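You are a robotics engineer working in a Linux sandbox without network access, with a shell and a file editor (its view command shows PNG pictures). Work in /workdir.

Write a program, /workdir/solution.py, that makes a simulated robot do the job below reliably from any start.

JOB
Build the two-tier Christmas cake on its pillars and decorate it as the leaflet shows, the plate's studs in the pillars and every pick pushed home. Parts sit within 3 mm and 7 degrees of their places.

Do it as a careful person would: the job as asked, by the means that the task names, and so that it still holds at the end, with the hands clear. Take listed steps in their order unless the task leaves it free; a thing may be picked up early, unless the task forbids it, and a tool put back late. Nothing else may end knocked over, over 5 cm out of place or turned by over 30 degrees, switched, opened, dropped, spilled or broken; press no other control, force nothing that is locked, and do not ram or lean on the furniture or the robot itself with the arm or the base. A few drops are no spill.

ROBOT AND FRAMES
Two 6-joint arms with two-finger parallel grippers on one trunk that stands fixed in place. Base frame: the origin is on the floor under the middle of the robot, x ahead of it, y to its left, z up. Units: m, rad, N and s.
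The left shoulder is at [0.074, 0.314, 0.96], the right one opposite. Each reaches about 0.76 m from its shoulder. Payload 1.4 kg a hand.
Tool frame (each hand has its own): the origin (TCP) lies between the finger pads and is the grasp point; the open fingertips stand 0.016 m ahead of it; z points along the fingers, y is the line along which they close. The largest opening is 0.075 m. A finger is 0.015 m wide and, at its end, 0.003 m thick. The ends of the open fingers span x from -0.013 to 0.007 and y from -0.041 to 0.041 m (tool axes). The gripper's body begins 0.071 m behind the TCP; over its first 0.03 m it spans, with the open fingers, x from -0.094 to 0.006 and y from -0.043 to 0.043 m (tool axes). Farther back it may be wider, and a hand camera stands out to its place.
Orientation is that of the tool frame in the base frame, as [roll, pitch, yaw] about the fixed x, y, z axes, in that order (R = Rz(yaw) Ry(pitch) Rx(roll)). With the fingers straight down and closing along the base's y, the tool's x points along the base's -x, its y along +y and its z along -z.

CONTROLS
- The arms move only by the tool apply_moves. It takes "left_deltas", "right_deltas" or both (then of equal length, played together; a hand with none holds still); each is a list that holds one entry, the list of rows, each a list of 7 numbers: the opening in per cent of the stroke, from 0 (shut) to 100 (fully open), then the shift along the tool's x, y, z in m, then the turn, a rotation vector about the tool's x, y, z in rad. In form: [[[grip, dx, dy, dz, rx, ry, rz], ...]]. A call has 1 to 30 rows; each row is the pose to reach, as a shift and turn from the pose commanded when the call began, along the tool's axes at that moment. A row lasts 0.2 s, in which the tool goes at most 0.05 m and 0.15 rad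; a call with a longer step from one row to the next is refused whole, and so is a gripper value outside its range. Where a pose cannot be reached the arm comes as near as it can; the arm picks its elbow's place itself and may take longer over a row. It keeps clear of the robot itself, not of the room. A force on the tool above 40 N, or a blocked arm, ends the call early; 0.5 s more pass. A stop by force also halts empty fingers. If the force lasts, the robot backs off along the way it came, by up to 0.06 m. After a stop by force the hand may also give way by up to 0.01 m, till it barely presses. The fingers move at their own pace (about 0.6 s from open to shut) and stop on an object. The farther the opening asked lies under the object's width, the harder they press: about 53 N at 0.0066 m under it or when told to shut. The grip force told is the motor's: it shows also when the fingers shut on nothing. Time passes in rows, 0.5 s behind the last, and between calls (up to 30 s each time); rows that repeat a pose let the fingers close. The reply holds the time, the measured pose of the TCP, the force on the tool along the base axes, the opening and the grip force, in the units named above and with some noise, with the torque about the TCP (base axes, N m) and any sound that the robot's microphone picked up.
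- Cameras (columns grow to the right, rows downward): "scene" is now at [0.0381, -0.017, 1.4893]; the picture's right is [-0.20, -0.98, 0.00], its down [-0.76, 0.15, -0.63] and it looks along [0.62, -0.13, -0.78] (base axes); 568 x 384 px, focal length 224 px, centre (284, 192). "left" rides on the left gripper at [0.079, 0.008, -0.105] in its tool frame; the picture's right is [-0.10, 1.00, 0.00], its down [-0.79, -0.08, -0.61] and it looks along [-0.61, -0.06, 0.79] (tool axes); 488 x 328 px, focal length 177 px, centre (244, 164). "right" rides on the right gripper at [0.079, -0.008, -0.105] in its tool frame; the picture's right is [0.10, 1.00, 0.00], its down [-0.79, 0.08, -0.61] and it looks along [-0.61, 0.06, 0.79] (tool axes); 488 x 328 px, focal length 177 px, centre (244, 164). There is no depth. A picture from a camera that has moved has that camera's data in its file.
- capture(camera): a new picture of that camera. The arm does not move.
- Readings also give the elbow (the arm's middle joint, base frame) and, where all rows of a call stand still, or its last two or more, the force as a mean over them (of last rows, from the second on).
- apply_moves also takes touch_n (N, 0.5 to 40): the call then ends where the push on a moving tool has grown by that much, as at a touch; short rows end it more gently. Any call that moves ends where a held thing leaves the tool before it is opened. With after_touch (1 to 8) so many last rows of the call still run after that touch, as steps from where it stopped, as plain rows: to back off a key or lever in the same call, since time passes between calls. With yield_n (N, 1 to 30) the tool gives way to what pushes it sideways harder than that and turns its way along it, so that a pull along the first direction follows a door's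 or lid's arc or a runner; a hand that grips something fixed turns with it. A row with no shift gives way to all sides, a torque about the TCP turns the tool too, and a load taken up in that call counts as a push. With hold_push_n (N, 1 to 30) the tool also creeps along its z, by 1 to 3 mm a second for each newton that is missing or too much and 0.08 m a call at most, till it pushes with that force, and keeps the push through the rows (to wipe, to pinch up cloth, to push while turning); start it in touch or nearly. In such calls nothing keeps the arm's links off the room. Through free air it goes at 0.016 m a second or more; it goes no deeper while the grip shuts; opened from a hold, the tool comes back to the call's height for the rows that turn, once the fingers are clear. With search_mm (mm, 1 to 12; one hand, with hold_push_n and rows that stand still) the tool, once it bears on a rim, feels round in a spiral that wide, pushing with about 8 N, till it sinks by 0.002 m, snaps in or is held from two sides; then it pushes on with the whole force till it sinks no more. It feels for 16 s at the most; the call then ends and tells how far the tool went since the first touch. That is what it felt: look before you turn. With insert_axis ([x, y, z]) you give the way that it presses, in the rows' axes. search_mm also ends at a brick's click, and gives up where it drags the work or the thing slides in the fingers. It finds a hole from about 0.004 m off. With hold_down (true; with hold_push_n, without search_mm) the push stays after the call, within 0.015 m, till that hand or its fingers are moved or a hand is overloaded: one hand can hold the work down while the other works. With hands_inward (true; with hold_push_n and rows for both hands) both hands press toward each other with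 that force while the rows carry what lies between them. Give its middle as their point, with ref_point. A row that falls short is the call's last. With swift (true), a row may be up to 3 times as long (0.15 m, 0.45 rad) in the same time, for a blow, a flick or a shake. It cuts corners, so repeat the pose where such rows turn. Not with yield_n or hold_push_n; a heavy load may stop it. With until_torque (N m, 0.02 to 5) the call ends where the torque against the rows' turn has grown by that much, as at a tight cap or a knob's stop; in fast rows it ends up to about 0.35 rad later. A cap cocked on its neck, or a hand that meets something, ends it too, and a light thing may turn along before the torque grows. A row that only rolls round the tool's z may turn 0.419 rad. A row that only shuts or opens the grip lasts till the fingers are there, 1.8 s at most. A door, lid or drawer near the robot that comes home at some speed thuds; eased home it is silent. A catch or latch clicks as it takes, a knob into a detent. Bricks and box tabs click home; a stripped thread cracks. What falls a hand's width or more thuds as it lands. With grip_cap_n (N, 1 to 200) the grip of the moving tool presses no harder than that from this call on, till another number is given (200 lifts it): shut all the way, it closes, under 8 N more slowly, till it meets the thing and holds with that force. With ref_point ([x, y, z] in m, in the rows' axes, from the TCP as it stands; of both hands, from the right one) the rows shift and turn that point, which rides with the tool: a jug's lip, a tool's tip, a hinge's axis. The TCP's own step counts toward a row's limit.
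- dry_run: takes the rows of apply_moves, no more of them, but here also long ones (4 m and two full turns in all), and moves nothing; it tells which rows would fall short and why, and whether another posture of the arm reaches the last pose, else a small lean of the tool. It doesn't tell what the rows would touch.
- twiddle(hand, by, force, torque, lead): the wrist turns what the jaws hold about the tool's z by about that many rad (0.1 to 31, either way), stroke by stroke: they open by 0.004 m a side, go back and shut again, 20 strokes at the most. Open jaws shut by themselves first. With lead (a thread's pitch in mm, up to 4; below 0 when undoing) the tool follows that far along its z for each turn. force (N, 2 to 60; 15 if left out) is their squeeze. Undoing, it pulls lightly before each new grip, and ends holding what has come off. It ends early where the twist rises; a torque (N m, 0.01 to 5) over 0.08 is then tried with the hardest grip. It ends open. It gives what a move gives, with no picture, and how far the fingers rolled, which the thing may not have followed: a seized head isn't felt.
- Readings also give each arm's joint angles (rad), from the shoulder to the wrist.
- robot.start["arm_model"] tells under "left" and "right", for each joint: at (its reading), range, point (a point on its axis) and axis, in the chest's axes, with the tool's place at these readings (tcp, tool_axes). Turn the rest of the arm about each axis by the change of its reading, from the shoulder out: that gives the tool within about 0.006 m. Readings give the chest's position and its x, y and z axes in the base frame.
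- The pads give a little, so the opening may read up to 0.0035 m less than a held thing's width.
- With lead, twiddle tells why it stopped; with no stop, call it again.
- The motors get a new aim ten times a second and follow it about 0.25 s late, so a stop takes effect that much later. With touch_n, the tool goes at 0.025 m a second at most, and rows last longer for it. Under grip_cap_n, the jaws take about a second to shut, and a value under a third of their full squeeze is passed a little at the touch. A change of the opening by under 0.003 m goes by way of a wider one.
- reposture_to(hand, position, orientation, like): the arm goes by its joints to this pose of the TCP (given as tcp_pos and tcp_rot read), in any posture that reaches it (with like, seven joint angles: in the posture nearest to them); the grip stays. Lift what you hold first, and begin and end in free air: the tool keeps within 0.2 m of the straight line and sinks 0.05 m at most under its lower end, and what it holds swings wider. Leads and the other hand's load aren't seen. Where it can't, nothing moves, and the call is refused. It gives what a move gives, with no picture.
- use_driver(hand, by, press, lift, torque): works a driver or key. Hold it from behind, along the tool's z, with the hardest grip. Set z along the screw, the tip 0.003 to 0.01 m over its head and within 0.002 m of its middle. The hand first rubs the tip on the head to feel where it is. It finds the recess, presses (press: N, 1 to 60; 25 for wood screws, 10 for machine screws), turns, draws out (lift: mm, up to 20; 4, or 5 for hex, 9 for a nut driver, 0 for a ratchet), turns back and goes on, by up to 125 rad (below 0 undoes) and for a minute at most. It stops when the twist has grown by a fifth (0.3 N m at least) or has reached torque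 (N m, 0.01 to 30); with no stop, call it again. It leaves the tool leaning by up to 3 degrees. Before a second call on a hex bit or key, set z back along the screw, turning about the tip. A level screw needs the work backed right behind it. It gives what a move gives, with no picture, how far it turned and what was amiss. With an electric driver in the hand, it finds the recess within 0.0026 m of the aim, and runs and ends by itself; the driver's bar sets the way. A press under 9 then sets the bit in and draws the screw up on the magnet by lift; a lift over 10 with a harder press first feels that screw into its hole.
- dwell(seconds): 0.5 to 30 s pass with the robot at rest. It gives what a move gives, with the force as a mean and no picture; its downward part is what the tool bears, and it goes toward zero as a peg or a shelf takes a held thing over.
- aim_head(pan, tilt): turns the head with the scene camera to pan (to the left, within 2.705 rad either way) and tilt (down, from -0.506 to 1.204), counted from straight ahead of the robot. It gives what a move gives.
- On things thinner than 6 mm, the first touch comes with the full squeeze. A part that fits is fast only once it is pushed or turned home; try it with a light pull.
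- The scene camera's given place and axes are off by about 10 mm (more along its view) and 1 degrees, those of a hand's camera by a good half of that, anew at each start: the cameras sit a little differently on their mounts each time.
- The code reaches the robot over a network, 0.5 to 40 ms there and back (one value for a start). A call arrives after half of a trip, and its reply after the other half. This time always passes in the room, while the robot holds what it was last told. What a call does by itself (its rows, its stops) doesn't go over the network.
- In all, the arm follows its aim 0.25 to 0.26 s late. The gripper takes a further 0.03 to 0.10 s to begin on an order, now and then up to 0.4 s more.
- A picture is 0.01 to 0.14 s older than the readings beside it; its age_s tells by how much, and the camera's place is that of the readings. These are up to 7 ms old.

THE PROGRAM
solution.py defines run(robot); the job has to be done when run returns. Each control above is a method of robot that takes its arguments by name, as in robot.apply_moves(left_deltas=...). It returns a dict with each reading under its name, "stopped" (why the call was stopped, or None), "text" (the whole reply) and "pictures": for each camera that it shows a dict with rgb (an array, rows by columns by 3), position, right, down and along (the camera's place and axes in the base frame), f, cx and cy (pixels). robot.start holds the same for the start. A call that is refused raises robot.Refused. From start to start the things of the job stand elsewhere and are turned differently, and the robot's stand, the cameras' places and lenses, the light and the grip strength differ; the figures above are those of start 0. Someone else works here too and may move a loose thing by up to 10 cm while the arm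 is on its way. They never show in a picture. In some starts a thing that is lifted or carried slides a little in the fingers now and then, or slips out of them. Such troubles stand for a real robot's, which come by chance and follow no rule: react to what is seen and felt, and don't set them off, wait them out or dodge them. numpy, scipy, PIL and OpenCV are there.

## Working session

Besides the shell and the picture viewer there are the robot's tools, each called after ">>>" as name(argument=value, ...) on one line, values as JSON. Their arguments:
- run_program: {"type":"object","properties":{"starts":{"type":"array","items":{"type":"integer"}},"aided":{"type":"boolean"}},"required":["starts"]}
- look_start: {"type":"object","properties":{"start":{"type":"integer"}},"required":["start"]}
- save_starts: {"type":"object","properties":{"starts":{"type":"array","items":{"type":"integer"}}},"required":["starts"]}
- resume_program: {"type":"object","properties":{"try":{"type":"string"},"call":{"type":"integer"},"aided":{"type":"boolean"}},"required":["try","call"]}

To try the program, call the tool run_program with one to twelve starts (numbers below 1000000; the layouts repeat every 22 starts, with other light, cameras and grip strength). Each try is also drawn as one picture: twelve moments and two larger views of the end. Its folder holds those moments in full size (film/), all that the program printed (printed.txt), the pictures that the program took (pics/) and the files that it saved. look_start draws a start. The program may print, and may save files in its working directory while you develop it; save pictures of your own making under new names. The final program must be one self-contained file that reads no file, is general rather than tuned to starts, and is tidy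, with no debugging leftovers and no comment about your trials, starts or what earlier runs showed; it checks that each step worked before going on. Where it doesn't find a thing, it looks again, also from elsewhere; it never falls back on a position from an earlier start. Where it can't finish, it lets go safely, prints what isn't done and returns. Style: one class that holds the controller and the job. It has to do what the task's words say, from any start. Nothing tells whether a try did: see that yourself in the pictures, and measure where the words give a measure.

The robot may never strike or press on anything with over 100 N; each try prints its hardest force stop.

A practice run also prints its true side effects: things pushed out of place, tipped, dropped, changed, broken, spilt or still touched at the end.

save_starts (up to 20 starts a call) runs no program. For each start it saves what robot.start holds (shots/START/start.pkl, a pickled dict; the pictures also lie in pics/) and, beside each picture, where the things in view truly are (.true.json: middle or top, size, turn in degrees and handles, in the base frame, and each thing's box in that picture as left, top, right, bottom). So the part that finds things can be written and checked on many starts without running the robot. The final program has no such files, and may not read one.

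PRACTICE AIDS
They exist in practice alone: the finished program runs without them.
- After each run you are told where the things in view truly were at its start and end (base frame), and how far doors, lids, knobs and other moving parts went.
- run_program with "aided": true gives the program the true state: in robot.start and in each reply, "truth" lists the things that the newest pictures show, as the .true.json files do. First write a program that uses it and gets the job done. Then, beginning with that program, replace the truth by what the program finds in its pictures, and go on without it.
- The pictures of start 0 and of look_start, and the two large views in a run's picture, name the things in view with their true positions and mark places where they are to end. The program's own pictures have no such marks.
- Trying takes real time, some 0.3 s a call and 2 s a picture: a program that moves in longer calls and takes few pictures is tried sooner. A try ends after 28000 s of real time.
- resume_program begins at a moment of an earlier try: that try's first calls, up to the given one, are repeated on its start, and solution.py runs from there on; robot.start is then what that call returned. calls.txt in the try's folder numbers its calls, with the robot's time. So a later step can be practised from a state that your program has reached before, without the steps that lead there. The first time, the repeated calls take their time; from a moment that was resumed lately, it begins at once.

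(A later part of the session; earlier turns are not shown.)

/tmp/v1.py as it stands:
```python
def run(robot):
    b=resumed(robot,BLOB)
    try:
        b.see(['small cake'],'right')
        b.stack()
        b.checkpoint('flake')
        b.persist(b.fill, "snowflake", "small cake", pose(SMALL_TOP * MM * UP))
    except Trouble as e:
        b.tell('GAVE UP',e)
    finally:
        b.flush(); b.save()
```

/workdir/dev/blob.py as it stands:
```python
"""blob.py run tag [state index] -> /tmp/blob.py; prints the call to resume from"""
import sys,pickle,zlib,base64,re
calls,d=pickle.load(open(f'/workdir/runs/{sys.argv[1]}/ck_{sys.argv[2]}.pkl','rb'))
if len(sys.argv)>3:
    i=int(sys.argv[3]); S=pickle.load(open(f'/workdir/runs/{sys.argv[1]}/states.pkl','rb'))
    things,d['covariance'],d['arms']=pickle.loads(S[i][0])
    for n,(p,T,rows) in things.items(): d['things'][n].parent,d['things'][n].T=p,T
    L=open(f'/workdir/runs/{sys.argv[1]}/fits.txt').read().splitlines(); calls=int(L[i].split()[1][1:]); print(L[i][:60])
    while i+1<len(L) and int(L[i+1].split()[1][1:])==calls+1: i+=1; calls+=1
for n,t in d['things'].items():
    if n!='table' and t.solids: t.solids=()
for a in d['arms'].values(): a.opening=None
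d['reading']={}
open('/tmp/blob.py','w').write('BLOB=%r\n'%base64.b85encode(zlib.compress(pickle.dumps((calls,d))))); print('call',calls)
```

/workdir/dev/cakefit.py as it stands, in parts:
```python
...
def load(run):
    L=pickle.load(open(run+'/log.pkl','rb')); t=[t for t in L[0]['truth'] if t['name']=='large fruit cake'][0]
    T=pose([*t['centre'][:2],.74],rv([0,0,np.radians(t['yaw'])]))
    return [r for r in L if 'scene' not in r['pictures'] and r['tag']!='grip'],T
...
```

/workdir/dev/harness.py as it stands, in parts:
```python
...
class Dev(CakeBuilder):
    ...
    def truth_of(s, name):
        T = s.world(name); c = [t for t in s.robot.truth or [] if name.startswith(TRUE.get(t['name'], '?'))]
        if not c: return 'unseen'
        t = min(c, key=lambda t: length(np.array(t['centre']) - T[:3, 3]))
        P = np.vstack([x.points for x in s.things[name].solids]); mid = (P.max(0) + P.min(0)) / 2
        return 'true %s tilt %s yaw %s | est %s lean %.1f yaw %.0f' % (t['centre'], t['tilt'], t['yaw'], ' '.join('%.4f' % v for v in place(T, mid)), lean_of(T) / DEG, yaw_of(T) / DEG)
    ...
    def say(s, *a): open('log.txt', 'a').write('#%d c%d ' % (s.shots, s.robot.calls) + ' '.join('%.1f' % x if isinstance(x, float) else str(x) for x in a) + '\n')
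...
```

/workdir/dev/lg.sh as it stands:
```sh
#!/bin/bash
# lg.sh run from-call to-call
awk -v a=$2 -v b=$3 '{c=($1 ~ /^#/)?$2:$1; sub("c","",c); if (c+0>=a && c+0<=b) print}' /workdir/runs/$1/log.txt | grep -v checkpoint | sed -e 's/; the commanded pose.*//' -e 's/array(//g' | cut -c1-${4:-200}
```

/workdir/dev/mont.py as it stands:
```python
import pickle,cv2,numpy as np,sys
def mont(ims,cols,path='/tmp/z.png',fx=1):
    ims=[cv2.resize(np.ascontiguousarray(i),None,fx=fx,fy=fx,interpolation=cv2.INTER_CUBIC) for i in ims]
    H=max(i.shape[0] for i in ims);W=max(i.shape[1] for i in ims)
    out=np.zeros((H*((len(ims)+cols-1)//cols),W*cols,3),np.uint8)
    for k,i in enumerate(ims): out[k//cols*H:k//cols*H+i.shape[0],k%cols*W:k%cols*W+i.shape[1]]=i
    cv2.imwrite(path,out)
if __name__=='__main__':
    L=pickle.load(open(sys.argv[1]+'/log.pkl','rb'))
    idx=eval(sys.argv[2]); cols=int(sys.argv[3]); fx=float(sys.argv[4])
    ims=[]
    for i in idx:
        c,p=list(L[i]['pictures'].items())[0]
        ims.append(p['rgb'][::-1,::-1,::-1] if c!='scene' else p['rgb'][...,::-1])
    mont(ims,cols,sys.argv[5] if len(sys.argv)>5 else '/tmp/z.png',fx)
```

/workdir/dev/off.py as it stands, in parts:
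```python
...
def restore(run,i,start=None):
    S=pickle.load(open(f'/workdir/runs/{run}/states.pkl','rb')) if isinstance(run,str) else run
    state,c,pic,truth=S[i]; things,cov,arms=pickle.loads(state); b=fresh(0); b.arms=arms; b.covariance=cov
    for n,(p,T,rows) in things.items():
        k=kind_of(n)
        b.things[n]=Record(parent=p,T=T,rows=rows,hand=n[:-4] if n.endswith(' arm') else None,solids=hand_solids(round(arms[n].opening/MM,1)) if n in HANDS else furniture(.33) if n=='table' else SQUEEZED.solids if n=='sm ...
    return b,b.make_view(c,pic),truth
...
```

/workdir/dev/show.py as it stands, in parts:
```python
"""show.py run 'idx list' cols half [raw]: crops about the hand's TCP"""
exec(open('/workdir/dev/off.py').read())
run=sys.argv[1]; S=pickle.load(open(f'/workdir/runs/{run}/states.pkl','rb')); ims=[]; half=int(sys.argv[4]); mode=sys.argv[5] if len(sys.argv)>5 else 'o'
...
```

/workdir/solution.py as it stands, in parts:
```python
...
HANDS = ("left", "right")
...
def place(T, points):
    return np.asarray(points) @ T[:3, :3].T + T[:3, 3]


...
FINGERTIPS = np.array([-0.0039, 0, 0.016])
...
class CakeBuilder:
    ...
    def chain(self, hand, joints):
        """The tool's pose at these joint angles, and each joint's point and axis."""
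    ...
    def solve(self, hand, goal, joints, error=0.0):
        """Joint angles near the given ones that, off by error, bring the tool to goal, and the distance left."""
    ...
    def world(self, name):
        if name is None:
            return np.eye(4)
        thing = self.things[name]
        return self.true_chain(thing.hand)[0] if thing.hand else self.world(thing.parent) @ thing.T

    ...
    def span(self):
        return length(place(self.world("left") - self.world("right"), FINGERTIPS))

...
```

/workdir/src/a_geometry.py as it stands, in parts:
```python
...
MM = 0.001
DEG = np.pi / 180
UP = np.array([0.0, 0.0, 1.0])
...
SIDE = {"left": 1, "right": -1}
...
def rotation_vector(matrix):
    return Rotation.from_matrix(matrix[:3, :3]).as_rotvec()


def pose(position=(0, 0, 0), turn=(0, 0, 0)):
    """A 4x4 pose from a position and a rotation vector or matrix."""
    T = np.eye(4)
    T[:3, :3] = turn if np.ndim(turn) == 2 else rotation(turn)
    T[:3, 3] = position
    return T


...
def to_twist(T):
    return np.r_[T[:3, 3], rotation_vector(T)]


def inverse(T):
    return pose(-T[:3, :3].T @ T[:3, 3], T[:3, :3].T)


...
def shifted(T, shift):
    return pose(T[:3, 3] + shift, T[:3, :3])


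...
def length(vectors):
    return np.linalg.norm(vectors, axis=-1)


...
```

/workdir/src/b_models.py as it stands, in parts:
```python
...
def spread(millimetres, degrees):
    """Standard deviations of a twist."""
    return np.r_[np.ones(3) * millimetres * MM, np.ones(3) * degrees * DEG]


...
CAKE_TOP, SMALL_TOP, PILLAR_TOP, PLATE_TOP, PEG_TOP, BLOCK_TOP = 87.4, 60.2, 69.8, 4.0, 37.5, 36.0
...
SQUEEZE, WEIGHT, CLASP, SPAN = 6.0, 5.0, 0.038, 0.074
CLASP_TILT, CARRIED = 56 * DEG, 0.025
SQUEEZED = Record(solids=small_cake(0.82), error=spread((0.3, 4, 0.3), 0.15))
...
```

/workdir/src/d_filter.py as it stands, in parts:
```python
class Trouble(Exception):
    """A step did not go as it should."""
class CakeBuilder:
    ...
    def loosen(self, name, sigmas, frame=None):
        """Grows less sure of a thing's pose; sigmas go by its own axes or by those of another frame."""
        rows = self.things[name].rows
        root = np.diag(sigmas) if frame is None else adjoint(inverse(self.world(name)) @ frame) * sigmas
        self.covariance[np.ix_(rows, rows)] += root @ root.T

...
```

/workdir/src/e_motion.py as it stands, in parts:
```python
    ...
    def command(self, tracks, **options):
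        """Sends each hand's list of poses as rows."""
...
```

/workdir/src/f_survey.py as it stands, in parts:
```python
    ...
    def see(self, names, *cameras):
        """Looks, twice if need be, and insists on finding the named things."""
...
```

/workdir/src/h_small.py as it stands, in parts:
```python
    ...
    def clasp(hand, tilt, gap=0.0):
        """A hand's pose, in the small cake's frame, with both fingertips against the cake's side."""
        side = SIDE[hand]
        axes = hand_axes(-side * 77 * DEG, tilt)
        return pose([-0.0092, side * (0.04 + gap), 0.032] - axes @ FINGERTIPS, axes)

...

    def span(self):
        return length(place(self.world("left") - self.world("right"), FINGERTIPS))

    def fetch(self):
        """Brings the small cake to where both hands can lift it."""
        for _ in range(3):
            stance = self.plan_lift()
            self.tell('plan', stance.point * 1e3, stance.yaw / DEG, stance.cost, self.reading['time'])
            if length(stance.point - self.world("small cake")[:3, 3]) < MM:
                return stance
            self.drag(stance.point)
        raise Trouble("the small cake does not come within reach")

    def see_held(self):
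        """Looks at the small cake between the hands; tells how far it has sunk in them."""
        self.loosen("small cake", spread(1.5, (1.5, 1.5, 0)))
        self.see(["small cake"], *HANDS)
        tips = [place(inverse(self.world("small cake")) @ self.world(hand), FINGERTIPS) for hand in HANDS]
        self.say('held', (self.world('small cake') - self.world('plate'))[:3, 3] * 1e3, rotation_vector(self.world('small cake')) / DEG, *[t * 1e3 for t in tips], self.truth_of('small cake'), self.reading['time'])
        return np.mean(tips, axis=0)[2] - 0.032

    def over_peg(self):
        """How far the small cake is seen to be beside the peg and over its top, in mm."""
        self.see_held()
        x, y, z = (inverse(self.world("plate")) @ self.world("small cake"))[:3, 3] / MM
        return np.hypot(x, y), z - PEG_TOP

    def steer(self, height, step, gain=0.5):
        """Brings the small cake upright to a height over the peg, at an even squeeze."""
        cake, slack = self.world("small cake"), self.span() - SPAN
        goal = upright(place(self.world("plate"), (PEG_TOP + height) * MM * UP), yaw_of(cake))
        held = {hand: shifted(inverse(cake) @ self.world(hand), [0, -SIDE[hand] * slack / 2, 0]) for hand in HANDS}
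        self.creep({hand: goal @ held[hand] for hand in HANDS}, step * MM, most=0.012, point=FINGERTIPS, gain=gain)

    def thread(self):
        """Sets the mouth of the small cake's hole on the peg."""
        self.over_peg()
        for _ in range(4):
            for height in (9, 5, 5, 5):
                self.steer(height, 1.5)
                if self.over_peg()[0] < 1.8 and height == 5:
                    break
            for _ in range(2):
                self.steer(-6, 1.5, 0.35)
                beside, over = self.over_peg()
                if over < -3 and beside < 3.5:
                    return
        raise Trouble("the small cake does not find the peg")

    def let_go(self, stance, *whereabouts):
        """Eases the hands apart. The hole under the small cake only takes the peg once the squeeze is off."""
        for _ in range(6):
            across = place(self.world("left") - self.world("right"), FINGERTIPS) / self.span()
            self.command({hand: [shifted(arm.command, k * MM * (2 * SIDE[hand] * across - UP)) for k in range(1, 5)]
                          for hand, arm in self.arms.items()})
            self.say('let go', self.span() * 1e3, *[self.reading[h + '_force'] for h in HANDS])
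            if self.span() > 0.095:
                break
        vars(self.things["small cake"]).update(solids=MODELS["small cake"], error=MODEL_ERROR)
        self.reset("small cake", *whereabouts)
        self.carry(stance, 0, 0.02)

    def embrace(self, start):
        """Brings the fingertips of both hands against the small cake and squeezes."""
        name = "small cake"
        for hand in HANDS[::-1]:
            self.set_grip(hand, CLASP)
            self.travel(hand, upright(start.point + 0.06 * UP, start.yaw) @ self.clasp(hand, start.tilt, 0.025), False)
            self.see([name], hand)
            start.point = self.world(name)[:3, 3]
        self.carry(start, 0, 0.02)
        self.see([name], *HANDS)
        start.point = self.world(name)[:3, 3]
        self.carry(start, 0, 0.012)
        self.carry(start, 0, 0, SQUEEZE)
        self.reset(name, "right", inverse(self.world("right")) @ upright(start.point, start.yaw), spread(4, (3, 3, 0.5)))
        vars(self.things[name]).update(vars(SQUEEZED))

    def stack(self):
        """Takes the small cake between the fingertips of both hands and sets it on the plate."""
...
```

```bash
cd /workdir && for r in 036 037 038 039; do echo == $r; dev/lg.sh ${r}_start17 0 9999 250 | head -24; done; ls runs/040_start17
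```

```text
== 036
#1 c625 carry [437.8 -231.8 810.1] 0.0 0.0 ([0.0, -0.1, 0.7]), [-2.2, 2.0, 0.5]) ([-1.1, 1.2, 1.8]), [2.7, -1.7, -1.8])
#1 c625    gap 20.0 moments [-7.0 -4.0 -1.0] [-4.0 4.0 0.0]
#1 c626 carry [437.8 -231.8 810.1] 0.0 0.0 ([-0.1, -0.7, 0.0]), [-1.7, 2.4, 0.3]) ([-0.4, 0.4, -0.2]), [1.6, -1.9, -0.5])
#1 c626    gap 10.0 moments [1.0 -5.0 -6.0] [-3.0 5.0 1.0]
#1 c627 carry [437.8 -231.8 810.1] 0.0 0.0 ([-0.3, 0.3, -0.1]), [-2.0, 3.4, 0.7]) ([-0.4, -0.4, -0.2]), [1.9, -2.3, -0.6])
#1 c627    gap 5.0 moments [-5.0 -6.0 -2.0] [2.0 -1.0 3.0]
#1 c628 carry [437.8 -231.8 810.1] 0 0.0 ([1.0, -1.3, -0.1]), [-1.5, 2.3, 0.0]) ([-0.1, -0.3, -0.5]), [1.6, -2.1, -0.1])
#1 c628    gap 0.0 moments [2.0 4.0 -3.0] [-3.0 0.0 2.0]
#1 c629 carry [437.8 -231.8 810.1] -0.0 0.0 ([-1.0, 1.3, -1.0]), [-3.0, 3.1, 0.5]) ([0.2, 0.3, 0.1]), [0.6, 0.2, -1.3])
#1 c629    gap -5.0 moments [-7.0 -7.0 -2.0] [-3.0 0.0 2.0]
#1 c630 carry [437.8 -231.8 810.1] -0.0 0.0 ([0.3, 0.4, 0.4]), [-3.0, 2.1, 0.1]) ([-0.2, 0.2, 0.4]), [1.3, -1.4, -0.4])
#1 c630    gap -10.0 moments [-1.0 -2.0 -6.0] [0.0 -4.0 -1.0]
#1 c631 carry [437.8 -231.8 810.1] -0.0 0.0 ([0.3, -1.1, 0.3]), [0.4, 0.3, -0.2]) ([-0.0, -0.5, -0.1]), [1.7, -0.5, -0.5])
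#1 c631    gap -15.0 moments [-1.0 -7.0 -3.0] [0.0 1.0 -2.0]
#1 c632 carry [437.8 -231.8 810.1] 0.0 0.0 ([-0.2, 0.9, 2.8]), [2.0, -2.5, -0.7]) ([1.6, -2.5, -1.9]), [-1.2, 1.2, 0.4])
#1 c632    gap 20.0 moments [5.0 2.0 4.0] [0.0 0.0 1.0]
#1 c633 carry [437.8 -231.8 740.1] 0.0 0.0 ([-1.0, 1.1, -2.6]), [0.0, -0.4, 0.9]) ([-1.2, 0.7, 0.6]), [0.9, 0.3, -0.2])
#1 c633    gap 20.0 moments [6.0 2.0 -3.0] [4.0 3.0 -1.0]
#3 c636 carry [437.8 -231.8 740.1] 0.0 0.0 ([-0.4, -0.3, -2.5]), [-2.9, 2.4, 0.6]) ([1.8, 0.2, 0.3]), [-0.7, -0.3, 0.2])
#3 c636    gap 10.0 moments [-4.0 -3.0 1.0] [1.0 -3.0 2.0]
#4 c637 true [0.44, -0.226, 0.77] tilt 0 yaw -83.0 | est 0.4382 -0.2320 0.7704 lean 0.0 yaw -0
#4 c638 carry [437.8 -231.8 740.1] 0.0 0.0 ([-0.4, -0.9, -0.7]), [-1.6, 3.2, 1.2]) ([1.1, 0.2, 0.5]), [1.7, -1.1, -0.8])
#4 c638    gap 6.0 moments [-2.0 -6.0 -4.0] [5.0 2.0 1.0]
#5 c639 true [0.44, -0.226, 0.77] tilt 0 yaw -83.0 | est 0.4383 -0.2320 0.7704 lean 0.0 yaw -0
== 037
#1 c619 == plan False [437.8 -231.8 740.1] 52.0 -8.0 0.0 0.0 835.0
#3 c627 carry [437.8 -231.4 740.3] 0.0 0.0 ([-1.0, 0.2, -2.9]), [-1.4, 2.7, 2.0]) ([2.3, -0.1, 1.1]), [-1.8, -0.8, 2.6])
#5 c630 carry [437.5 -231.4 740.3] 0.0 0.0 ([0.8, 0.7, -1.5]), [-1.7, 4.2, 1.5]) ([-0.4, -0.3, -0.3]), [0.5, -0.1, -0.1])
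#5 c631 carry [437.5 -231.4 740.3] 0 6.0 ([1.6, 8.0, -8.2]), [-1.0, 9.1, 3.3]) ([-2.4, -2.6, -2.3]), [-2.4, -5.8, 3.5])
#5 c632 carry [437.5 -231.4 765.3] 0 6.0 ([1.8, 8.3, -6.2]), [0.5, 4.9, -2.8]) ([-2.0, -4.1, -2.0]), [0.5, -4.8, -4.0])
#7 c634 true [0.443, -0.227, 0.789] tilt 2 yaw -82.0 | est 0.4415 -0.2312 0.7898 lean 3.3 yaw -4
#7 c635 carry [437.5 -231.4 957.8] 0 6.0 ([2.2, 3.3, -10.5]), [-2.7, 9.5, -4.7]) ([-4.7, -2.3, -4.0]), [-0.5, -4.2, -3.5])
#7 c636 carry [598.1 -78.0 957.8] 0 6.0 ([2.4, 6.9, -6.3]), [-4.1, 7.4, -4.1]) ([0.2, -8.4, -5.5]), [-3.8, -7.4, -2.1])
#9 c638 over peg [2.8 -0.4 53.5] [-1.5 -0.6 -2.1] ([-4.2, 47.2, 42.4]), [-4.1, 7.4, -4.1]) ([0.6, -46.5, 41.5]), [-3.8, -7.4, -2.1]) true [0.599, -0.069, 0.981] tilt 1 yaw -74.0 | est 0.6004 -0.0776 0.9819 lean 1.6 yaw -2 884.2
#11 c644 over peg [-2.6 1.8 42.4] [0.6 0.9 -0.2] ([-2.8, 47.6, 44.9]), [3.6, 2.7, -1.2]) ([-1.3, -47.9, 44.1]), [2.7, -3.0, -0.8]) true [0.595, -0.069, 0.969] tilt 1 yaw -74.0 | est 0.5957 -0.0764 0.9708 lean 1.1 yaw -0 887.8
#13 c649 over peg [-0.0 -1.0 36.9] [-0.5 -1.5 0.8] ([-1.4, 47.9, 45.6]), [3.3, 2.0, -1.2]) ([-1.5, -48.7, 46.4]), [1.6, -5.3, -3.0]) true [0.597, -0.071, 0.964] tilt 3 yaw -75.0 | est 0.5971 -0.0785 0.9652 lean 1.6 yaw 1 890.3
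#15 c654 over peg [2.2 0.2 32.2] [1.5 -5.8 0.9] ([1.2, 48.3, 51.5]), [-2.6, 6.2, -2.2]) ([1.0, -48.0, 54.2]), [0.1, -4.0, -1.1]) true [0.597, -0.071, 0.96] tilt 6 yaw -76.0 | est 0.5972 -0.0783 0.9604 lean 6.0 yaw 1 893.1
#15 c656 open 0 95.9 [1.6, 1.5, 0.1] [-0.4, -2.4, -0.5] true [0.597, -0.071, 0.96] tilt 5 yaw -75.0 | est 0.5984 -0.0777 0.9614 lean 6.5 yaw 1
#15 c658 open 1 96.3 [3.3, 1.0, 0.7] [-1.5, -3.1, -1.0] true [0.598, -0.071, 0.959] tilt 3 yaw -74.0 | est 0.5994 -0.0772 0.9624 lean 6.9 yaw 1
#15 c660 open 2 96.4 [4.1, 0.0, 1.2] [1.2, -1.4, 0.6] true [0.598, -0.071, 0.959] tilt 2 yaw -75.0 | est 0.5993 -0.0774 0.9628 lean 7.0 yaw 1
#15 c662 open 3 96.6 [3.6, -0.5, 1.1] [2.3, -2.3, -1.0] true [0.598, -0.071, 0.959] tilt 2 yaw -74.0 | est 0.5990 -0.0774 0.9635 lean 7.1 yaw 2
#15 c664 open 4 98.9 [3.8, -0.9, 0.1] [0.1, -1.1, -1.7] true [0.598, -0.07, 0.959] tilt 2 yaw -74.0 | est 0.5990 -0.0786 0.9638 lean 7.2 yaw 2
#15 c666 open 5 99.4 [3.9, -1.0, 0.0] [4.3, 0.2, 0.3] true [0.598, -0.071, 0.959] tilt 2 yaw -74.0 | est 0.5990 -0.0788 0.9638 lean 7.4 yaw 2
#15 c668 open 6 103.3 [4.2, -0.1, -1.3] [1.3, -0.8, -2.1] true [0.596, -0.071, 0.946] tilt 7 yaw -73.0 | est 0.5985 -0.0811 0.9629 lean 7.2 yaw 2
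#15 c670 open 7 96.2 [3.3, -1.7, 0.3] [2.0, 0.8, 0.0] true [0.596, -0.072, 0.932] tilt 0 yaw -71.0 | est 0.5998 -0.0777 0.9687 lean 8.7 yaw 3
#17 c673 true [0.596, -0.072, 0.932] tilt 0 yaw -71.0 | est 0.5990 -0.0937 0.9698 lean 9.1 yaw 2
#17 c673 == GAVE UP 
== 038
#1 c620 == GAVE UP the right hand cannot reach that far
== 039
#3 c628 carry [437.8 -232.3 740.3] 0.0 0.0 ([-1.3, 0.9, -2.6]), [-2.1, 1.6, 0.4]) ([1.8, 0.1, 2.1]), [-0.7, -0.3, 0.9])
#5 c631 carry [438.0 -232.1 740.3] 0.0 0.0 ([-0.6, 0.4, -2.1]), [-2.4, 1.5, 1.4]) ([2.5, -1.4, 1.6]), [2.3, -2.1, -0.7])
#5 c632 near [429.3 -180.8 774.6] [426.3 -282.5 770.7] sep 101.7 true [0.44, -0.226, 0.77] tilt 0 yaw -83.0 | est 0.4380 -0.2322 0.7705 lean 0.0 yaw -0 865.0
#5 c633 carry [438.0 -232.1 740.3] 0 6.0 ([1.1, 4.1, -5.6]), [-2.2, 10.1, 3.7]) ([1.9, -3.7, -1.5]), [0.9, -8.8, 2.1])
#5 c634 squeezed [427.6 -196.6 778.1] [426.8 -268.1 774.0] sep 71.5 true [0.443, -0.226, 0.77] tilt 0 yaw -86.0 | est 0.4380 -0.2322 0.7705 lean 0.0 yaw -0 867.8
#5 c635 carry [438.0 -232.1 765.3] 0 6.0 ([0.7, 5.0, -2.8]), [1.5, 5.4, -3.6]) ([1.8, -3.8, -0.9]), [1.4, -6.0, -4.1])
#5 c636 lifted [428.0 -197.5 800.3] [426.7 -268.0 798.4] sep 70.5 true [0.442, -0.226, 0.791] tilt 3 yaw -86.0 | est 0.4380 -0.2322 0.7705 lean 0.0 yaw -0 870.8
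#7 c640 dwelt [428.1 -197.6 801.4] [428.2 -270.1 799.3] sep 72.5 true [0.442, -0.226, 0.792] tilt 3 yaw -86.0 | est 0.4380 -0.2322 0.7704 lean 0.0 yaw -0 881.8
#7 c641 carry [438.0 -232.1 780.3] 0 6.0 ([1.3, 4.2, -1.7]), [2.1, 3.6, -3.0]) ([2.5, -3.1, -0.6]), [0.5, -6.6, -3.0])
#7 c642 up [427.5 -196.7 814.1] [426.2 -268.7 813.0] sep 72.1 true [0.441, -0.226, 0.805] tilt 4 yaw -87.0 | est 0.4380 -0.2322 0.7704 lean 0.0 yaw -0 884.6
#7 c643 carry [438.0 -232.1 765.3] 0 6.0 ([0.6, 4.5, -5.6]), [-0.5, 6.3, -0.7]) ([0.7, -3.1, -2.0]), [-0.2, -5.9, -0.2])
#7 c644 down [428.2 -196.9 803.0] [428.0 -268.7 799.4] sep 71.8 true [0.443, -0.225, 0.794] tilt 1 yaw -86.0 | est 0.4380 -0.2322 0.7704 lean 0.0 yaw -0 887.5
#7 c645 carry [438.0 -232.1 752.3] 0 6.0 ([2.0, 3.1, -2.1]), [-1.2, 6.1, -1.0]) ([2.7, -3.4, -0.2]), [-0.4, -5.3, -1.1])
#7 c646 down [426.7 -195.5 786.4] [425.9 -268.4 784.5] sep 72.9 true [0.441, -0.224, 0.777] tilt 2 yaw -86.0 | est 0.4380 -0.2322 0.7704 lean 0.0 yaw -0 890.5
#7 c647 carry [438.0 -232.1 752.3] 0.0 0.0 ([0.5, -0.2, 2.9]), [2.2, -1.6, -1.9]) ([2.5, -3.5, -1.0]), [1.0, -0.7, 0.8])
#7 c648 free [428.4 -167.1 781.3] [426.1 -293.3 785.5] sep 126.2 true [0.441, -0.225, 0.77] tilt 0 yaw -86.0 | est 0.4380 -0.2322 0.7704 lean 0.0 yaw -0 893.4
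calls.txt
film
film.png
fits.txt
log.txt
pics
printed.txt
solution.py
states.pkl
```

```bash
cd /workdir && grep -l "hands_inward" runs/*/solution.py | head -3; cat > /tmp/a.py <<'E'
exec(open('/workdir/dev/off.py').read())
S=pickle.load(open('/workdir/runs/040_start17/states.pkl','rb'))
for i in (3,4,5,6,7,8,9,10,11,12,13,14,15,16,17):
    b,v,t=restore(S,i)
    o=[]
    for h in HANDS:
        a=b.arms[h]; R=b.chain(h,a.joints)[0]
        o+= [h,'est',place(b.world(h),FINGERTIPS)*1e3,'read',place(R,FINGERTIPS)*1e3,'cmd',place(a.command,FINGERTIPS)*1e3,'lead',(b.solve(h,a.command,a.joints)[0]-a.joints)*1e3,'\n  ']
    print(i,*o,'span',b.span()*1e3)
E
python3 /tmp/a.py
```

```text
3 left est [430.7 -172.8 774.4] read [436.6 -171.0 769.6] cmd [435.1 -173.0 769.3] lead [2.2 3.4 -1.6 -5.7 -5.5 4.8] 
   right est [426.5 -291.8 770.2] read [433.7 -284.9 771.7] cmd [434.7 -283.1 771.4] lead [3.1 4.1 -1.6 -5.3 -7.3 6.2] 
   span 119.14695363529398
4 left est [431.3 -171.0 771.9] read [436.6 -171.0 769.6] cmd [435.1 -173.0 769.3] lead [2.2 3.4 -1.6 -5.7 -5.5 4.8] 
   right est [426.5 -291.7 770.2] read [433.7 -284.9 771.7] cmd [434.7 -283.1 771.4] lead [3.1 4.1 -1.6 -5.3 -7.3 6.2] 
   span 120.82244489391046
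5 left est [428.6 -196.7 800.2] read [433.4 -194.9 795.2] cmd [433.8 -211.5 818.5] lead [7.0 -14.8 -2.7 -67.5 -37.8 0.2] 
   right est [424.9 -268.6 798.7] read [431.0 -261.6 800.3] cmd [431.2 -249.2 811.8] lead [7.4 -3.1 -0.9 16.7 -74.9 3.5] 
   span 72.00222619896998
6 left est [428.0 -196.2 799.0] read [433.4 -194.9 795.2] cmd [433.8 -211.5 818.5] lead [7.0 -14.8 -2.7 -67.5 -37.8 0.2] 
   right est [425.6 -269.1 799.0] read [431.0 -261.6 800.3] cmd [431.2 -249.2 811.8] lead [7.4 -3.1 -0.9 16.7 -74.9 3.5] 
   span 72.99059652465817
7 left est [428.9 -195.3 997.2] read [430.7 -193.2 992.5] cmd [427.0 -209.2 1012.7] lead [7.3 -2.5 -13.7 -61.0 -51.3 2.8] 
   right est [424.8 -268.8 987.7] read [430.3 -260.1 989.7] cmd [428.9 -245.8 1003.7] lead [7.8 -5.8 -0.5 24.1 -85.9 -6.3] 
   span 74.21277723528293
8 left est [428.0 -195.1 993.1] read [430.7 -193.2 992.5] cmd [427.0 -209.2 1012.7] lead [7.3 -2.5 -13.7 -61.0 -51.3 2.8] 
   right est [425.5 -268.9 989.1] read [430.3 -260.1 989.7] cmd [428.9 -245.8 1003.7] lead [7.8 -5.8 -0.5 24.1 -85.9 -6.3] 
   span 73.95427488374648
9 left est [588.5 -44.1 1001.3] read [589.9 -42.7 997.6] cmd [581.9 -54.8 1005.9] lead [8.1 0.5 2.8 -31.9 -68.5 -6.0] 
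   right est [584.0 -113.8 988.5] read [584.2 -103.9 992.8] cmd [580.4 -87.7 1009.1] lead [11.2 -5.1 6.3 -52.7 -92.3 9.8] 
   span 71.02974574897956
10 left est [587.4 -43.5 1001.1] read [589.9 -42.7 997.6] cmd [581.9 -54.8 1005.9] lead [8.1 0.5 2.8 -31.9 -68.5 -6.0] 
   right est [584.4 -114.6 987.6] read [584.2 -103.9 992.8] cmd [580.4 -87.7 1009.1] lead [11.2 -5.1 6.3 -52.7 -92.3 9.8] 
   span 72.43382529264602
11 left est [587.4 -43.4 1001.1] read [589.9 -42.6 997.6] cmd [581.9 -54.8 1005.9] lead [8.3 1.0 1.8 -31.5 -68.3 -5.5] 
   right est [585.3 -118.3 987.4] read [584.3 -103.9 992.8] cmd [580.4 -87.7 1009.1] lead [11.3 -5.3 6.5 -52.5 -92.2 9.9] 
   span 76.21402744261175
12 left est [587.4 -43.4 1001.2] read [589.9 -42.6 997.6] cmd [581.9 -54.8 1005.9] lead [8.3 1.0 1.8 -31.5 -68.3 -5.5] 
   right est [585.3 -118.3 987.4] read [584.3 -103.9 992.8] cmd [580.4 -87.7 1009.1] lead [11.3 -5.3 6.5 -52.5 -92.2 9.9] 
   span 76.24974656688644
13 left est [585.1 -43.0 990.5] read [588.0 -43.0 987.3] cmd [582.5 -56.5 1008.5] lead [10.1 -7.7 -3.0 -71.6 -64.8 10.4] 
   right est [584.2 -114.0 994.6] read [584.4 -102.2 998.4] cmd [576.9 -90.7 1001.4] lead [12.8 0.7 3.1 6.0 -42.6 -7.9] 
   span 71.06179628539253
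14 left est [584.4 -39.8 988.0] read [588.0 -43.0 987.3] cmd [582.5 -56.5 1008.5] lead [10.1 -7.7 -3.0 -71.6 -64.8 10.4] 
   right est [584.4 -114.4 994.6] read [584.4 -102.2 998.4] cmd [576.9 -90.7 1001.4] lead [12.8 0.7 3.1 6.0 -42.6 -7.9] 
   span 74.88691073524465
15 left est [585.2 -41.5 992.4] read [588.0 -44.6 991.0] cmd [582.5 -56.5 1008.5] lead [10.2 -5.9 -5.6 -53.0 -53.4 6.0] 
   right est [584.9 -114.4 994.4] read [584.2 -103.0 997.7] cmd [576.9 -90.7 1001.4] lead [12.6 -0.5 7.3 -1.7 -49.7 -5.8] 
   span 72.94149876656134
16 left est [584.5 -41.9 992.3] read [588.0 -44.6 991.0] cmd [582.5 -56.5 1008.5] lead [10.2 -5.9 -5.6 -53.0 -53.4 6.0] 
   right est [584.9 -114.5 994.4] read [584.2 -103.0 997.7] cmd [576.9 -90.7 1001.4] lead [12.6 -0.5 7.3 -1.7 -49.7 -5.8] 
   span 72.6122302079266
17 left est [580.6 -67.3 1026.6] read [583.4 -67.4 1023.4] cmd [581.3 -64.8 1013.0] lead [2.8 7.8 -10.2 53.4 21.1 -20.8] 
   right est [572.4 -111.3 981.2] read [572.0 -100.8 985.7] cmd [575.9 -97.6 993.9] lead [1.2 -11.9 14.2 -55.2 -18.1 15.6] 
   span 63.75000745402523
```

```bash
cd /workdir && python3 - <<'E'
s=open('src/h_small.py').read()
a=s.index('    def span(self'); b=s.index('    def fetch(self')
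s=s[:a]+'''    def span(self):
        return length(place(self.world("left") - self.world("right"), FINGERTIPS))

    def cradle(self):
        """The frame midway between the fingertips of both hands, with y along the line that joins them."""
        left, right = self.world("left"), self.world("right")
        across = place(left - right, FINGERTIPS) / self.span()
        up = np.cross((left - right)[:3, 1], across)
        up /= length(up)
        return pose(place(left + right, FINGERTIPS) / 2, np.c_[np.cross(across, up), across, up])

'''+s[b:]
a=s.index('    def see_held(self'); b=s.index('    def let_go(self')
s=s[:a]+'''    def see_held(self):
        """Looks at the small cake between the hands; tells how far it has sunk in them."""
        name = "small cake"
        self.things[name].T = inverse(self.world("right")) @ self.cradle() @ self.cradled
        self.loosen(name, spread(2, (2, 2, 0)))
        self.see([name], *HANDS)
        self.cradled = inverse(self.cradle()) @ self.world(name)
        self.say('held', (self.world('small cake') - self.world('plate'))[:3, 3] * 1e3, rotation_vector(self.world('small cake')) / DEG, to_twist(self.cradled) * [1e3, 1e3, 1e3, 57, 57, 57], 'span', self.span() * 1e3, self.truth_of('small cake'), self.reading['time'])
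        return -self.cradled[2, 3] - CLASP_HEIGHT

    def over_peg(self):
        """How far the mouth of the small cake's hole is beside the peg and over its top, in mm."""
        x, y, z = (inverse(self.world("plate")) @ self.cradle() @ self.cradled)[:3, 3] / MM
        return np.hypot(x, y), z - PEG_TOP

    def steer(self, height, step):
        """Brings the small cake to a height over the peg by small shifts of both hands, which keep the squeeze."""
        peg, first = place(self.world("plate"), PEG_TOP * MM * UP), self.over_peg()[1]
        marks = np.linspace(first, height, int(abs(first - height) / step) + 3)
        for mark, next_mark in zip(marks, [*marks[1:], height]):
            cake = self.cradle() @ self.cradled
            miss = np.clip(peg + mark * MM * UP - cake[:3, 3], -4 * MM, 4 * MM)
            shift = (next_mark - mark) * MM * UP + miss * (0.5, 0.4, 0.3)
            righting = -0.15 * cake[2, 1] * SPAN / 2 * UP
            self.command({hand: [shifted(arm.command, share * (shift + SIDE[hand] * righting)) for share in (0.3, 0.7, 1)]
                          for hand, arm in self.arms.items()})
            self.say('  steer', mark, miss * 1e3, rotation_vector(cake) / DEG, 'span', self.span() * 1e3, *[self.reading[h + '_force'] for h in HANDS])

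    def thread(self):
        """Sets the mouth of the small cake's hole on the peg."""
        for _ in range(4):
            for height in (9, 5, 5, 5):
                self.steer(height, 2)
                self.see_held()
                if self.over_peg()[0] < 1.8 and height == 5:
                    break
            for _ in range(2):
                self.steer(-5, 1.5)
                self.see_held()
                beside, over = self.over_peg()
                if over < -3 and beside < 3.5:
                    return
        raise Trouble("the small cake does not find the peg")

'''+s[b:]
s=s.replace("0.032] - axes","CLASP_HEIGHT] - axes")
s=s.replace('''        vars(self.things[name]).update(vars(SQUEEZED))
''','''        vars(self.things[name]).update(vars(SQUEEZED))
        self.cradled = pose((0.0092, 0, -CLASP_HEIGHT))
''')
s=s.replace('''            across = place(self.world("left") - self.world("right"), FINGERTIPS) / self.span()
            self.command''','''            across = self.cradle()[:3, 1]
            self.command''')
open('src/h_small.py','w').write(s)
s=open('src/b_models.py').read()
s=s.replace("CLASP_TILT, CARRIED = 56 * DEG, 0.025","CLASP_TILT, CLASP_HEIGHT, CARRIED = 56 * DEG, 0.032, 0.025")
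open('src/b_models.py','w').write(s)
E
cat > /tmp/a.py <<'E'
exec(open('/workdir/dev/off.py').read())
S=pickle.load(open('/workdir/runs/040_start17/states.pkl','rb'))
for i in (7,9,11,13):
    b,v,t=restore(S,i); print(to_twist(b.cradle())*[1e3,1e3,1e3,57,57,57], to_twist(inverse(b.cradle())@b.world('small cake'))*[1e3,1e3,1e3,57,57,57])
E
python3 /tmp/a.py; python3 dev/build.py dev/harness.py /tmp/blob.py /tmp/v1.py && python3 dev/names.py
```

```text
[426.8 -232.1 992.4 7.3 0.5 -3.2] [10.7 -5.5 -41.7 -11.5 1.3 2.9]
[586.3 -79.0 994.9 10.3 0.3 -3.6] [10.3 2.1 -36.1 0.1 1.0 3.7]
[586.3 -80.8 994.3 10.3 0.2 -1.5] [11.9 -0.6 -37.3 -1.0 2.0 1.5]
[584.7 -78.5 992.6 -3.3 -1.6 -0.7] [12.0 7.9 -30.7 8.1 1.2 2.5]
undefined set()
self.? set()
unused {'run', 'felt', '__getattr__', 'build'}
```

>>> resume_program(try="032_start17", call=618, aided=true)

```text
start 17: the program ran to its end; ended at 990 s after 109 calls; force stops 0; side effects: none; picture: runs/041_start17/film.png
truly, at the start (base frame, m): large fruit cake middle [0.596, -0.071, 0.783], turned -83.0 degrees; cake pillar middle [0.622, 0.253, 0.817], turned -92.0 degrees; holly pick middle [0.474, 0.254, 0.773], turned -92.0 degrees; cake pillar middle [0.619, 0.193, 0.817], turned -92.0 degrees; holly pick middle [0.471, 0.196, 0.773], turned -52.0 degrees; cake pillar middle [0.617, 0.133, 0.817], turned -92.0 degrees; holly pick middle [0.467, 0.137, 0.773], turned -12.0 degrees; sugar fir tree middle [0.538, 0.226, 0.792], turned -92.0 degrees; separator plate middle [0.542, -0.444, 0.763], turned -88.0 degrees; small fruit cake middle [0.647, -0.292, 0.77], turned -81.0 degrees; snowflake topper middle [0.536, 0.156, 0.789], turned -92.0 degrees
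truly, at the end (base frame, m): large fruit cake middle [0.596, -0.071, 0.783], turned -83.0 degrees; cake pillar middle [0.576, -0.119, 0.825], turned -127.0 degrees; cake pillar middle [0.565, -0.029, 0.825], turned -113.0 degrees; holly pick middle [0.528, -0.076, 0.824], turned -2.0 degrees; separator plate middle [0.596, -0.071, 0.912], turned -82.0 degrees; small fruit cake middle [0.597, -0.071, 0.932], turned -84.0 degrees; snowflake topper middle [0.597, -0.071, 0.975], turned -122.0 degrees; pillar block middle [0.549, 0.196, 0.758], turned -92.0 degrees; two-tier fruitcake leaflet middle [0.898, 0.07, 0.873], turned -98.0 degrees
```

```bash
cd /workdir; dev/lg.sh 041_start17 630 9999 250
```

```text
#5 c631 carry [438.0 -232.1 740.3] 12.0 0.0 span 103.3 ([0.4, 0.2, -0.7]), [-1.6, 3.1, 1.3]) ([2.2, -0.6, 2.2]), [1.6, -2.2, -1.1])
#5 c632 carry [438.0 -232.1 740.3] 0.0 6.0 span 72.6 ([1.4, 3.3, -4.9]), [-1.8, 9.1, 2.0]) ([2.2, -4.1, -1.5]), [0.1, -8.5, 2.1])
#5 c633 carry [438.0 -232.1 765.3] 0.0 6.0 span 71.5 ([0.4, 4.6, -3.7]), [0.5, 4.6, -4.0]) ([2.2, -3.9, -0.5]), [1.1, -5.0, -4.2])
#7 c635 held [-158.3 -153.9 -135.9] [-1.7 2.3 -1.6] [11.6 0.0 -34.4 -0.1 1.7 -1.2] span 77.1 true [0.442, -0.225, 0.791] tilt 3 yaw -86.0 | est 0.4406 -0.2318 0.7925 lean 2.8 yaw -2 873.4
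#7 c636 carry [437.8 -231.8 955.0] 0.0 6.0 span 73.2 ([-1.2, 4.4, -7.8]), [-0.9, 5.9, -3.7]) ([2.7, -2.7, -0.9]), [0.7, -4.7, -3.5])
#9 c638 held [-158.0 -152.5 53.9] [2.7 1.2 -3.9] [12.4 0.9 -36.5 0.7 1.0 -3.1] span 75.1 true [0.441, -0.227, 0.981] tilt 2 yaw -87.0 | est 0.4402 -0.2328 0.9822 lean 3.0 yaw -4 878.9
#9 c639 carry [597.5 -78.4 957.1] 0.0 6.0 span 71.4 ([-0.7, 5.0, -12.1]), [-4.8, 8.2, -2.3]) ([3.2, -4.7, -0.6]), [-4.1, -5.4, -4.3])
#11 c641 held [0.6 5.1 60.7] [10.3 2.6 -6.2] [11.5 0.4 -37.0 0.5 2.1 -4.3] span 76.5 true [0.599, -0.07, 0.989] tilt 11 yaw -88.0 | est 0.5995 -0.0793 0.9885 lean 10.6 yaw -6 885.1
#11 c642   steer 23.2 [-0.5 -4.0 -0.0] [10.3 2.6 -6.2] span 75.7 [0.9, 6.3, 0.1] [-1.0, -6.4, -2.6]
#11 c643   steer 21.6 [0.2 -3.2 0.7] [8.0 2.5 -4.3] span 75.1 [0.1, 5.9, -0.4] [-5.1, -4.4, -3.6]
#11 c644   steer 20.1 [0.2 -1.3 0.1] [5.1 2.4 -3.5] span 74.8 [0.7, 5.9, 0.1] [-3.8, -5.8, -2.8]
#11 c645   steer 18.5 [0.0 -0.4 -1.0] [3.7 2.2 -3.6] span 74.4 [-0.5, 6.8, 0.1] [0.1, -5.6, -1.1]
#11 c646   steer 16.9 [0.4 0.6 -0.2] [2.7 2.3 -3.8] span 75.0 [0.2, 5.6, -0.3] [-3.6, -4.7, -2.1]
#11 c647   steer 15.3 [1.5 1.2 1.0] [1.5 2.6 -4.5] span 74.1 [-2.8, 7.0, -1.8] [0.1, -6.4, -0.7]
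#11 c648   steer 13.7 [1.3 1.8 1.0] [0.1 2.6 -4.8] span 74.1 [-2.5, 6.4, -2.2] [-3.0, -5.9, -2.6]
#11 c649   steer 12.2 [0.7 1.1 1.1] [1.0 2.7 -4.3] span 74.6 [0.1, 5.0, -1.4] [1.4, -6.0, -1.5]
#11 c650   steer 10.6 [0.1 0.6 0.1] [1.1 2.6 -4.5] span 74.4 [-1.9, 6.3, -1.6] [0.6, -6.3, 0.4]
#11 c651   steer 9.0 [0.0 1.3 0.6] [-0.6 2.6 -4.3] span 74.5 [-2.3, 6.0, -1.7] [-1.1, -6.8, -2.4]
#13 c653 held [4.3 -1.5 43.7] [-1.7 -3.5 -3.8] [16.1 0.5 -38.7 0.3 -4.1 -3.7] span 76.2 true [0.599, -0.071, 0.972] tilt 4 yaw -87.0 | est 0.6004 -0.0794 0.9719 lean 3.9 yaw -4 897.0
#13 c654   steer 6.2 [-4.0 1.5 0.0] [-1.7 -3.5 -3.8] span 76.2 [4.2, 4.0, -1.2] [3.4, -7.2, -1.1]
#13 c655   steer 5.6 [-3.1 1.0 3.0] [-2.6 -3.4 -3.0] span 75.2 [3.8, 4.1, -2.9] [3.9, -5.4, -1.1]
#13 c656   steer 5.0 [-1.6 0.2 4.0] [-2.3 -3.2 -2.4] span 75.0 [3.1, 5.3, -1.7] [4.5, -6.4, -0.9]
#15 c658 held [1.0 -0.3 37.3] [-2.8 -3.4 -3.0] [16.4 0.9 -38.9 0.3 -4.5 -2.7] span 76.4 true [0.596, -0.07, 0.965] tilt 4 yaw -87.0 | est 0.5972 -0.0776 0.9656 lean 4.4 yaw -3 900.9
#15 c659   steer -0.2 [-0.9 0.3 0.0] [-2.8 -3.4 -3.0] span 75.7 [5.1, 3.9, -2.6] [5.0, -6.2, -1.3]
#15 c660   steer -1.2 [0.1 -0.1 -0.9] [-2.8 -3.5 -2.1] span 76.3 [6.1, 4.0, -1.9] [0.8, -5.6, -2.5]
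#15 c661   steer -2.1 [-0.0 -1.1 -0.8] [-1.9 -3.5 -2.3] span 75.6 [-0.1, 6.4, -2.7] [2.8, -6.4, -1.0]
#15 c662   steer -3.1 [-0.1 -0.6 -1.7] [-2.2 -3.5 -2.0] span 75.4 [0.6, 6.7, -2.3] [2.4, -6.3, -1.0]
#15 c663   steer -4.0 [-0.3 -1.5 -1.9] [-0.9 -3.5 -2.1] span 75.1 [-2.2, 6.3, -3.8] [3.6, -5.5, -0.9]
#15 c664   steer -5.0 [-0.1 -1.3 -1.1] [-0.8 -3.5 -2.5] span 75.5 [-1.4, 7.2, -2.5] [3.0, -5.9, -2.1]
#17 c666 held [-0.2 1.5 33.1] [-0.2 -3.7 -2.1] [16.8 1.0 -39.2 0.5 -4.9 -1.5] span 76.2 true [0.595, -0.069, 0.961] tilt 4 yaw -87.0 | est 0.5958 -0.0772 0.9614 lean 3.7 yaw -2 908.3
#17 c667 let go 78.6 [2.8, 2.9, -2.3] [1.2, -3.4, -1.8]
#17 c668 let go 80.6 [3.6, -1.4, 0.2] [-4.8, -0.1, -0.8]
#17 c669 let go 93.2 [2.9, -1.5, 0.2] [-3.2, 1.2, -1.0]
#17 c670 let go 110.1 [3.9, -1.9, 0.9] [-2.6, 0.7, -0.5]
#17 c671 carry [597.5 -78.4 927.6] 20.0 0.0 span 117.5 ([0.3, 0.7, -1.0]), [-4.0, 2.1, -0.5]) ([2.0, -1.6, -1.1]), [-1.8, -0.9, -0.3])
#19 c673 == released [-0.1 -0.2 0.2 0.1 0.0 0.6] true [0.597, -0.071, 0.932] tilt 0 yaw -85.0 | est 0.5983 -0.0793 0.9325 lean 0.2 yaw 37
#19 c673 == snowflake left tilt 65 cost 1.18 917.1
#23 c688 at grasp [-0.8 0.2 0.5 0.1 -0.1 0.2]
#25 c692 in hand 33.7 [0.4 -2.0 -1.2 1.0 -0.5 -1.6] true [0.535, 0.156, 0.821] tilt 0 yaw -93.0 | est 0.5403 0.1482 0.8219 lean 0.9 yaw -95
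#27 c698 tip [1.7 -5.6 21.0] lean [-3.0 -0.4 1.5] [-2.7, 0.8, -1.6] true [0.592, -0.071, 1.016] tilt 2 yaw -121.0 | est 0.5946 -0.0787 1.0170 lean 3.2 yaw -122
#29 c701 tip [2.7 0.9 9.3] lean [-0.3 -0.2 -0.1] [4.3, -3.9, 0.3] true [0.596, -0.074, 1.004] tilt 1 yaw -123.0 | est 0.5980 -0.0823 1.0054 lean 0.6 yaw -123
#31 c706 tip [0.4 0.0 5.4] lean [-0.1 -0.0 0.2] [3.3, -3.1, 1.3] true [0.596, -0.072, 1.001] tilt 2 yaw -123.0 | est 0.5983 -0.0799 1.0015 lean 0.2 yaw -123
#33 c715 tip [-0.7 -0.4 -4.1] lean [0.0 0.1 0.4] [1.4, -2.0, 0.6] true [0.596, -0.07, 0.989] tilt 1 yaw -123.0 | est 0.5985 -0.0788 0.9918 lean 0.0 yaw -123
#35 c723 tip [-0.7 0.1 -19.5] lean [0.2 -0.2 0.0] [-1.4, 0.5, 1.3] true [0.597, -0.071, 0.976] tilt 2 yaw -123.0 | est 0.5991 -0.0786 0.9762 lean 0.3 yaw -123
#37 c727 == snowflake [-0.6 0.3 0.3 -0.1 -0.1 0.6] true [0.597, -0.071, 0.975] tilt 0 yaw -122.0 | est 0.5992 -0.0790 0.9762 lean 0.1 yaw -123
```

```bash
cd /workdir && for s in 1 4; do echo "=== $s"; dev/lg.sh 032_start$s 215 330 210; done
```

```text
=== 1
#66 c217 tip [-0.0 0.2 6.7] lean [0.1 -0.0 -0.2] [3.4, -1.2, -0.1] true [0.564, 0.03, 0.851] tilt 2 yaw -55.0 | est 0.5631 0.0278 0.8510 lean 0.1 yaw -55
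#68 c227 tip [-1.0 -0.7 -5.0] lean [0.2 -0.1 -0.1] [2.1, -1.1, 0.7] true [0.564, 0.03, 0.839] tilt 2 yaw -55.0 | est 0.5619 0.0279 0.8395 lean 0.3 yaw -55
#70 c235 tip [0.8 0.1 -19.5] lean [0.4 -0.9 -0.1] [-0.2, 0.8, 1.1] true [0.564, 0.029, 0.824] tilt 2 yaw -55.0 | est 0.5634 0.0270 0.8246 lean 1.0 yaw -55
#72 c239 == holly 2 [0.1 -0.5 0.2 -0.8 -0.7 -0.4] true [0.564, 0.03, 0.824] tilt 0 yaw -55.0 | est 0.5625 0.0268 0.8249 lean 1.1 yaw -56
#72 c239 == holly 1 left tilt 30 cost 1.08 332.4
#76 c255 at grasp [-0.6 0.3 -0.6 0.0 -0.3 0.0]
#78 c259 in hand 18.8 [0.1 -1.9 -1.8 0.3 0.3 0.3] true [0.426, 0.293, 0.806] tilt 1 yaw -77.0 | est 0.4280 0.2923 0.8062 lean 0.9 yaw -77
#80 c265 tip [-0.0 0.4 18.9] lean [1.2 0.3 0.3] [-1.1, 0.1, -0.3] true [0.493, -0.071, 0.864] tilt 2 yaw -135.0 | est 0.4932 -0.0752 0.8634 lean 1.3 yaw -135
#82 c268 tip [0.4 0.9 14.0] lean [0.8 0.1 -0.2] [-0.2, -0.2, 0.2] true [0.493, -0.071, 0.859] tilt 3 yaw -135.0 | est 0.4933 -0.0762 0.8585 lean 0.8 yaw -136
#84 c276 tip [1.0 -2.5 1.6] lean [-0.5 0.1 -0.3] [0.5, -1.4, 1.0] true [0.49, -0.069, 0.847] tilt 4 yaw -135.0 | est 0.4909 -0.0747 0.8460 lean 0.5 yaw -136
#86 c282 tip [0.6 1.6 3.8] lean [0.4 0.1 -0.4] [-2.6, 2.3, -1.2] true [0.493, -0.071, 0.849] tilt 4 yaw -135.0 | est 0.4939 -0.0773 0.8482 lean 0.4 yaw -136
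#88 c290 tip [0.4 0.7 -1.8] lean [-0.2 0.2 -0.3] [-2.6, 1.0, 0.6] true [0.492, -0.07, 0.841] tilt 7 yaw -135.0 | est 0.4939 -0.0761 0.8406 lean 0.2 yaw -135
#92 c301 == TROUBLE the holly 1 is not seen where it should be 402.6
#92 c309 == holly 1 left tilt 27 cost 0.40 428.7
#97 c316 == TROUBLE the holly 1 is not seen where it should be 444.0
#97 c322 == holly 1 left tilt 27 cost 0.41 464.2
#102 c329 == TROUBLE the holly 1 is not seen where it should be 479.0
=== 4
#69 c223 at grasp [0.0 0.6 -1.2 -0.2 -0.2 0.3]
#69 c224 == TROUBLE the fingers have shut to 26 mm on the holly 3 296.3
#69 c230 == holly 3 left tilt 25 cost 1.04 312.5
#74 c246 at grasp [-0.6 0.9 -1.2 -0.3 -0.2 -0.4]
#76 c250 in hand 18.6 [-1.3 0.7 -1.2 -0.1 -0.2 2.6] true [0.458, 0.179, 0.804] tilt 0 yaw -5.0 | est 0.4558 0.1897 0.8030 lean 0.8 yaw -3
#78 c255 tip [0.4 -0.3 19.7] lean [-1.0 -2.3 -0.5] [1.1, -0.1, 1.1] true [0.471, -0.062, 0.865] tilt 1 yaw -11.0 | est 0.4773 -0.0525 0.8639 lean 2.6 yaw -9
#80 c258 tip [0.3 -0.4 15.4] lean [-0.4 -1.1 -0.3] [-2.9, 3.0, -1.3] true [0.471, -0.062, 0.861] tilt 3 yaw -11.0 | est 0.4776 -0.0528 0.8597 lean 1.2 yaw -9
#82 c267 tip [3.5 -2.5 9.5] lean [-0.7 -1.0 0.0] [-3.1, 3.2, -0.2] true [0.473, -0.064, 0.855] tilt 4 yaw -10.0 | est 0.4805 -0.0555 0.8538 lean 1.3 yaw -9
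#84 c279 tip [3.6 -2.0 7.9] lean [-0.6 -1.0 0.2] [-4.0, 3.6, -0.4] true [0.474, -0.064, 0.854] tilt 4 yaw -10.0 | est 0.4808 -0.0553 0.8523 lean 1.2 yaw -9
#86 c290 tip [-0.8 0.6 -2.1] lean [-0.1 -0.2 0.2] [-0.9, 0.5, 1.4] true [0.47, -0.061, 0.844] tilt 6 yaw -10.0 | est 0.4774 -0.0523 0.8422 lean 0.3 yaw -9
#88 c299 tip [7.5 -3.5 -5.4] lean [-0.8 -1.5 -0.1] [-1.8, 1.9, 5.8] true [0.475, -0.064, 0.831] tilt 21 yaw -6.0 | est 0.4847 -0.0574 0.8275 lean 1.7 yaw -9
#92 c309 == TROUBLE the holly 3 is not seen where it should be 387.6
#92 c317 == TROUBLE no hand can take the holly to its place 413.1
#93 c320 == TROUBLE no hand can take the holly to its place 416.4
#94 c320 == GAVE UP it went wrong too often 416.4
```

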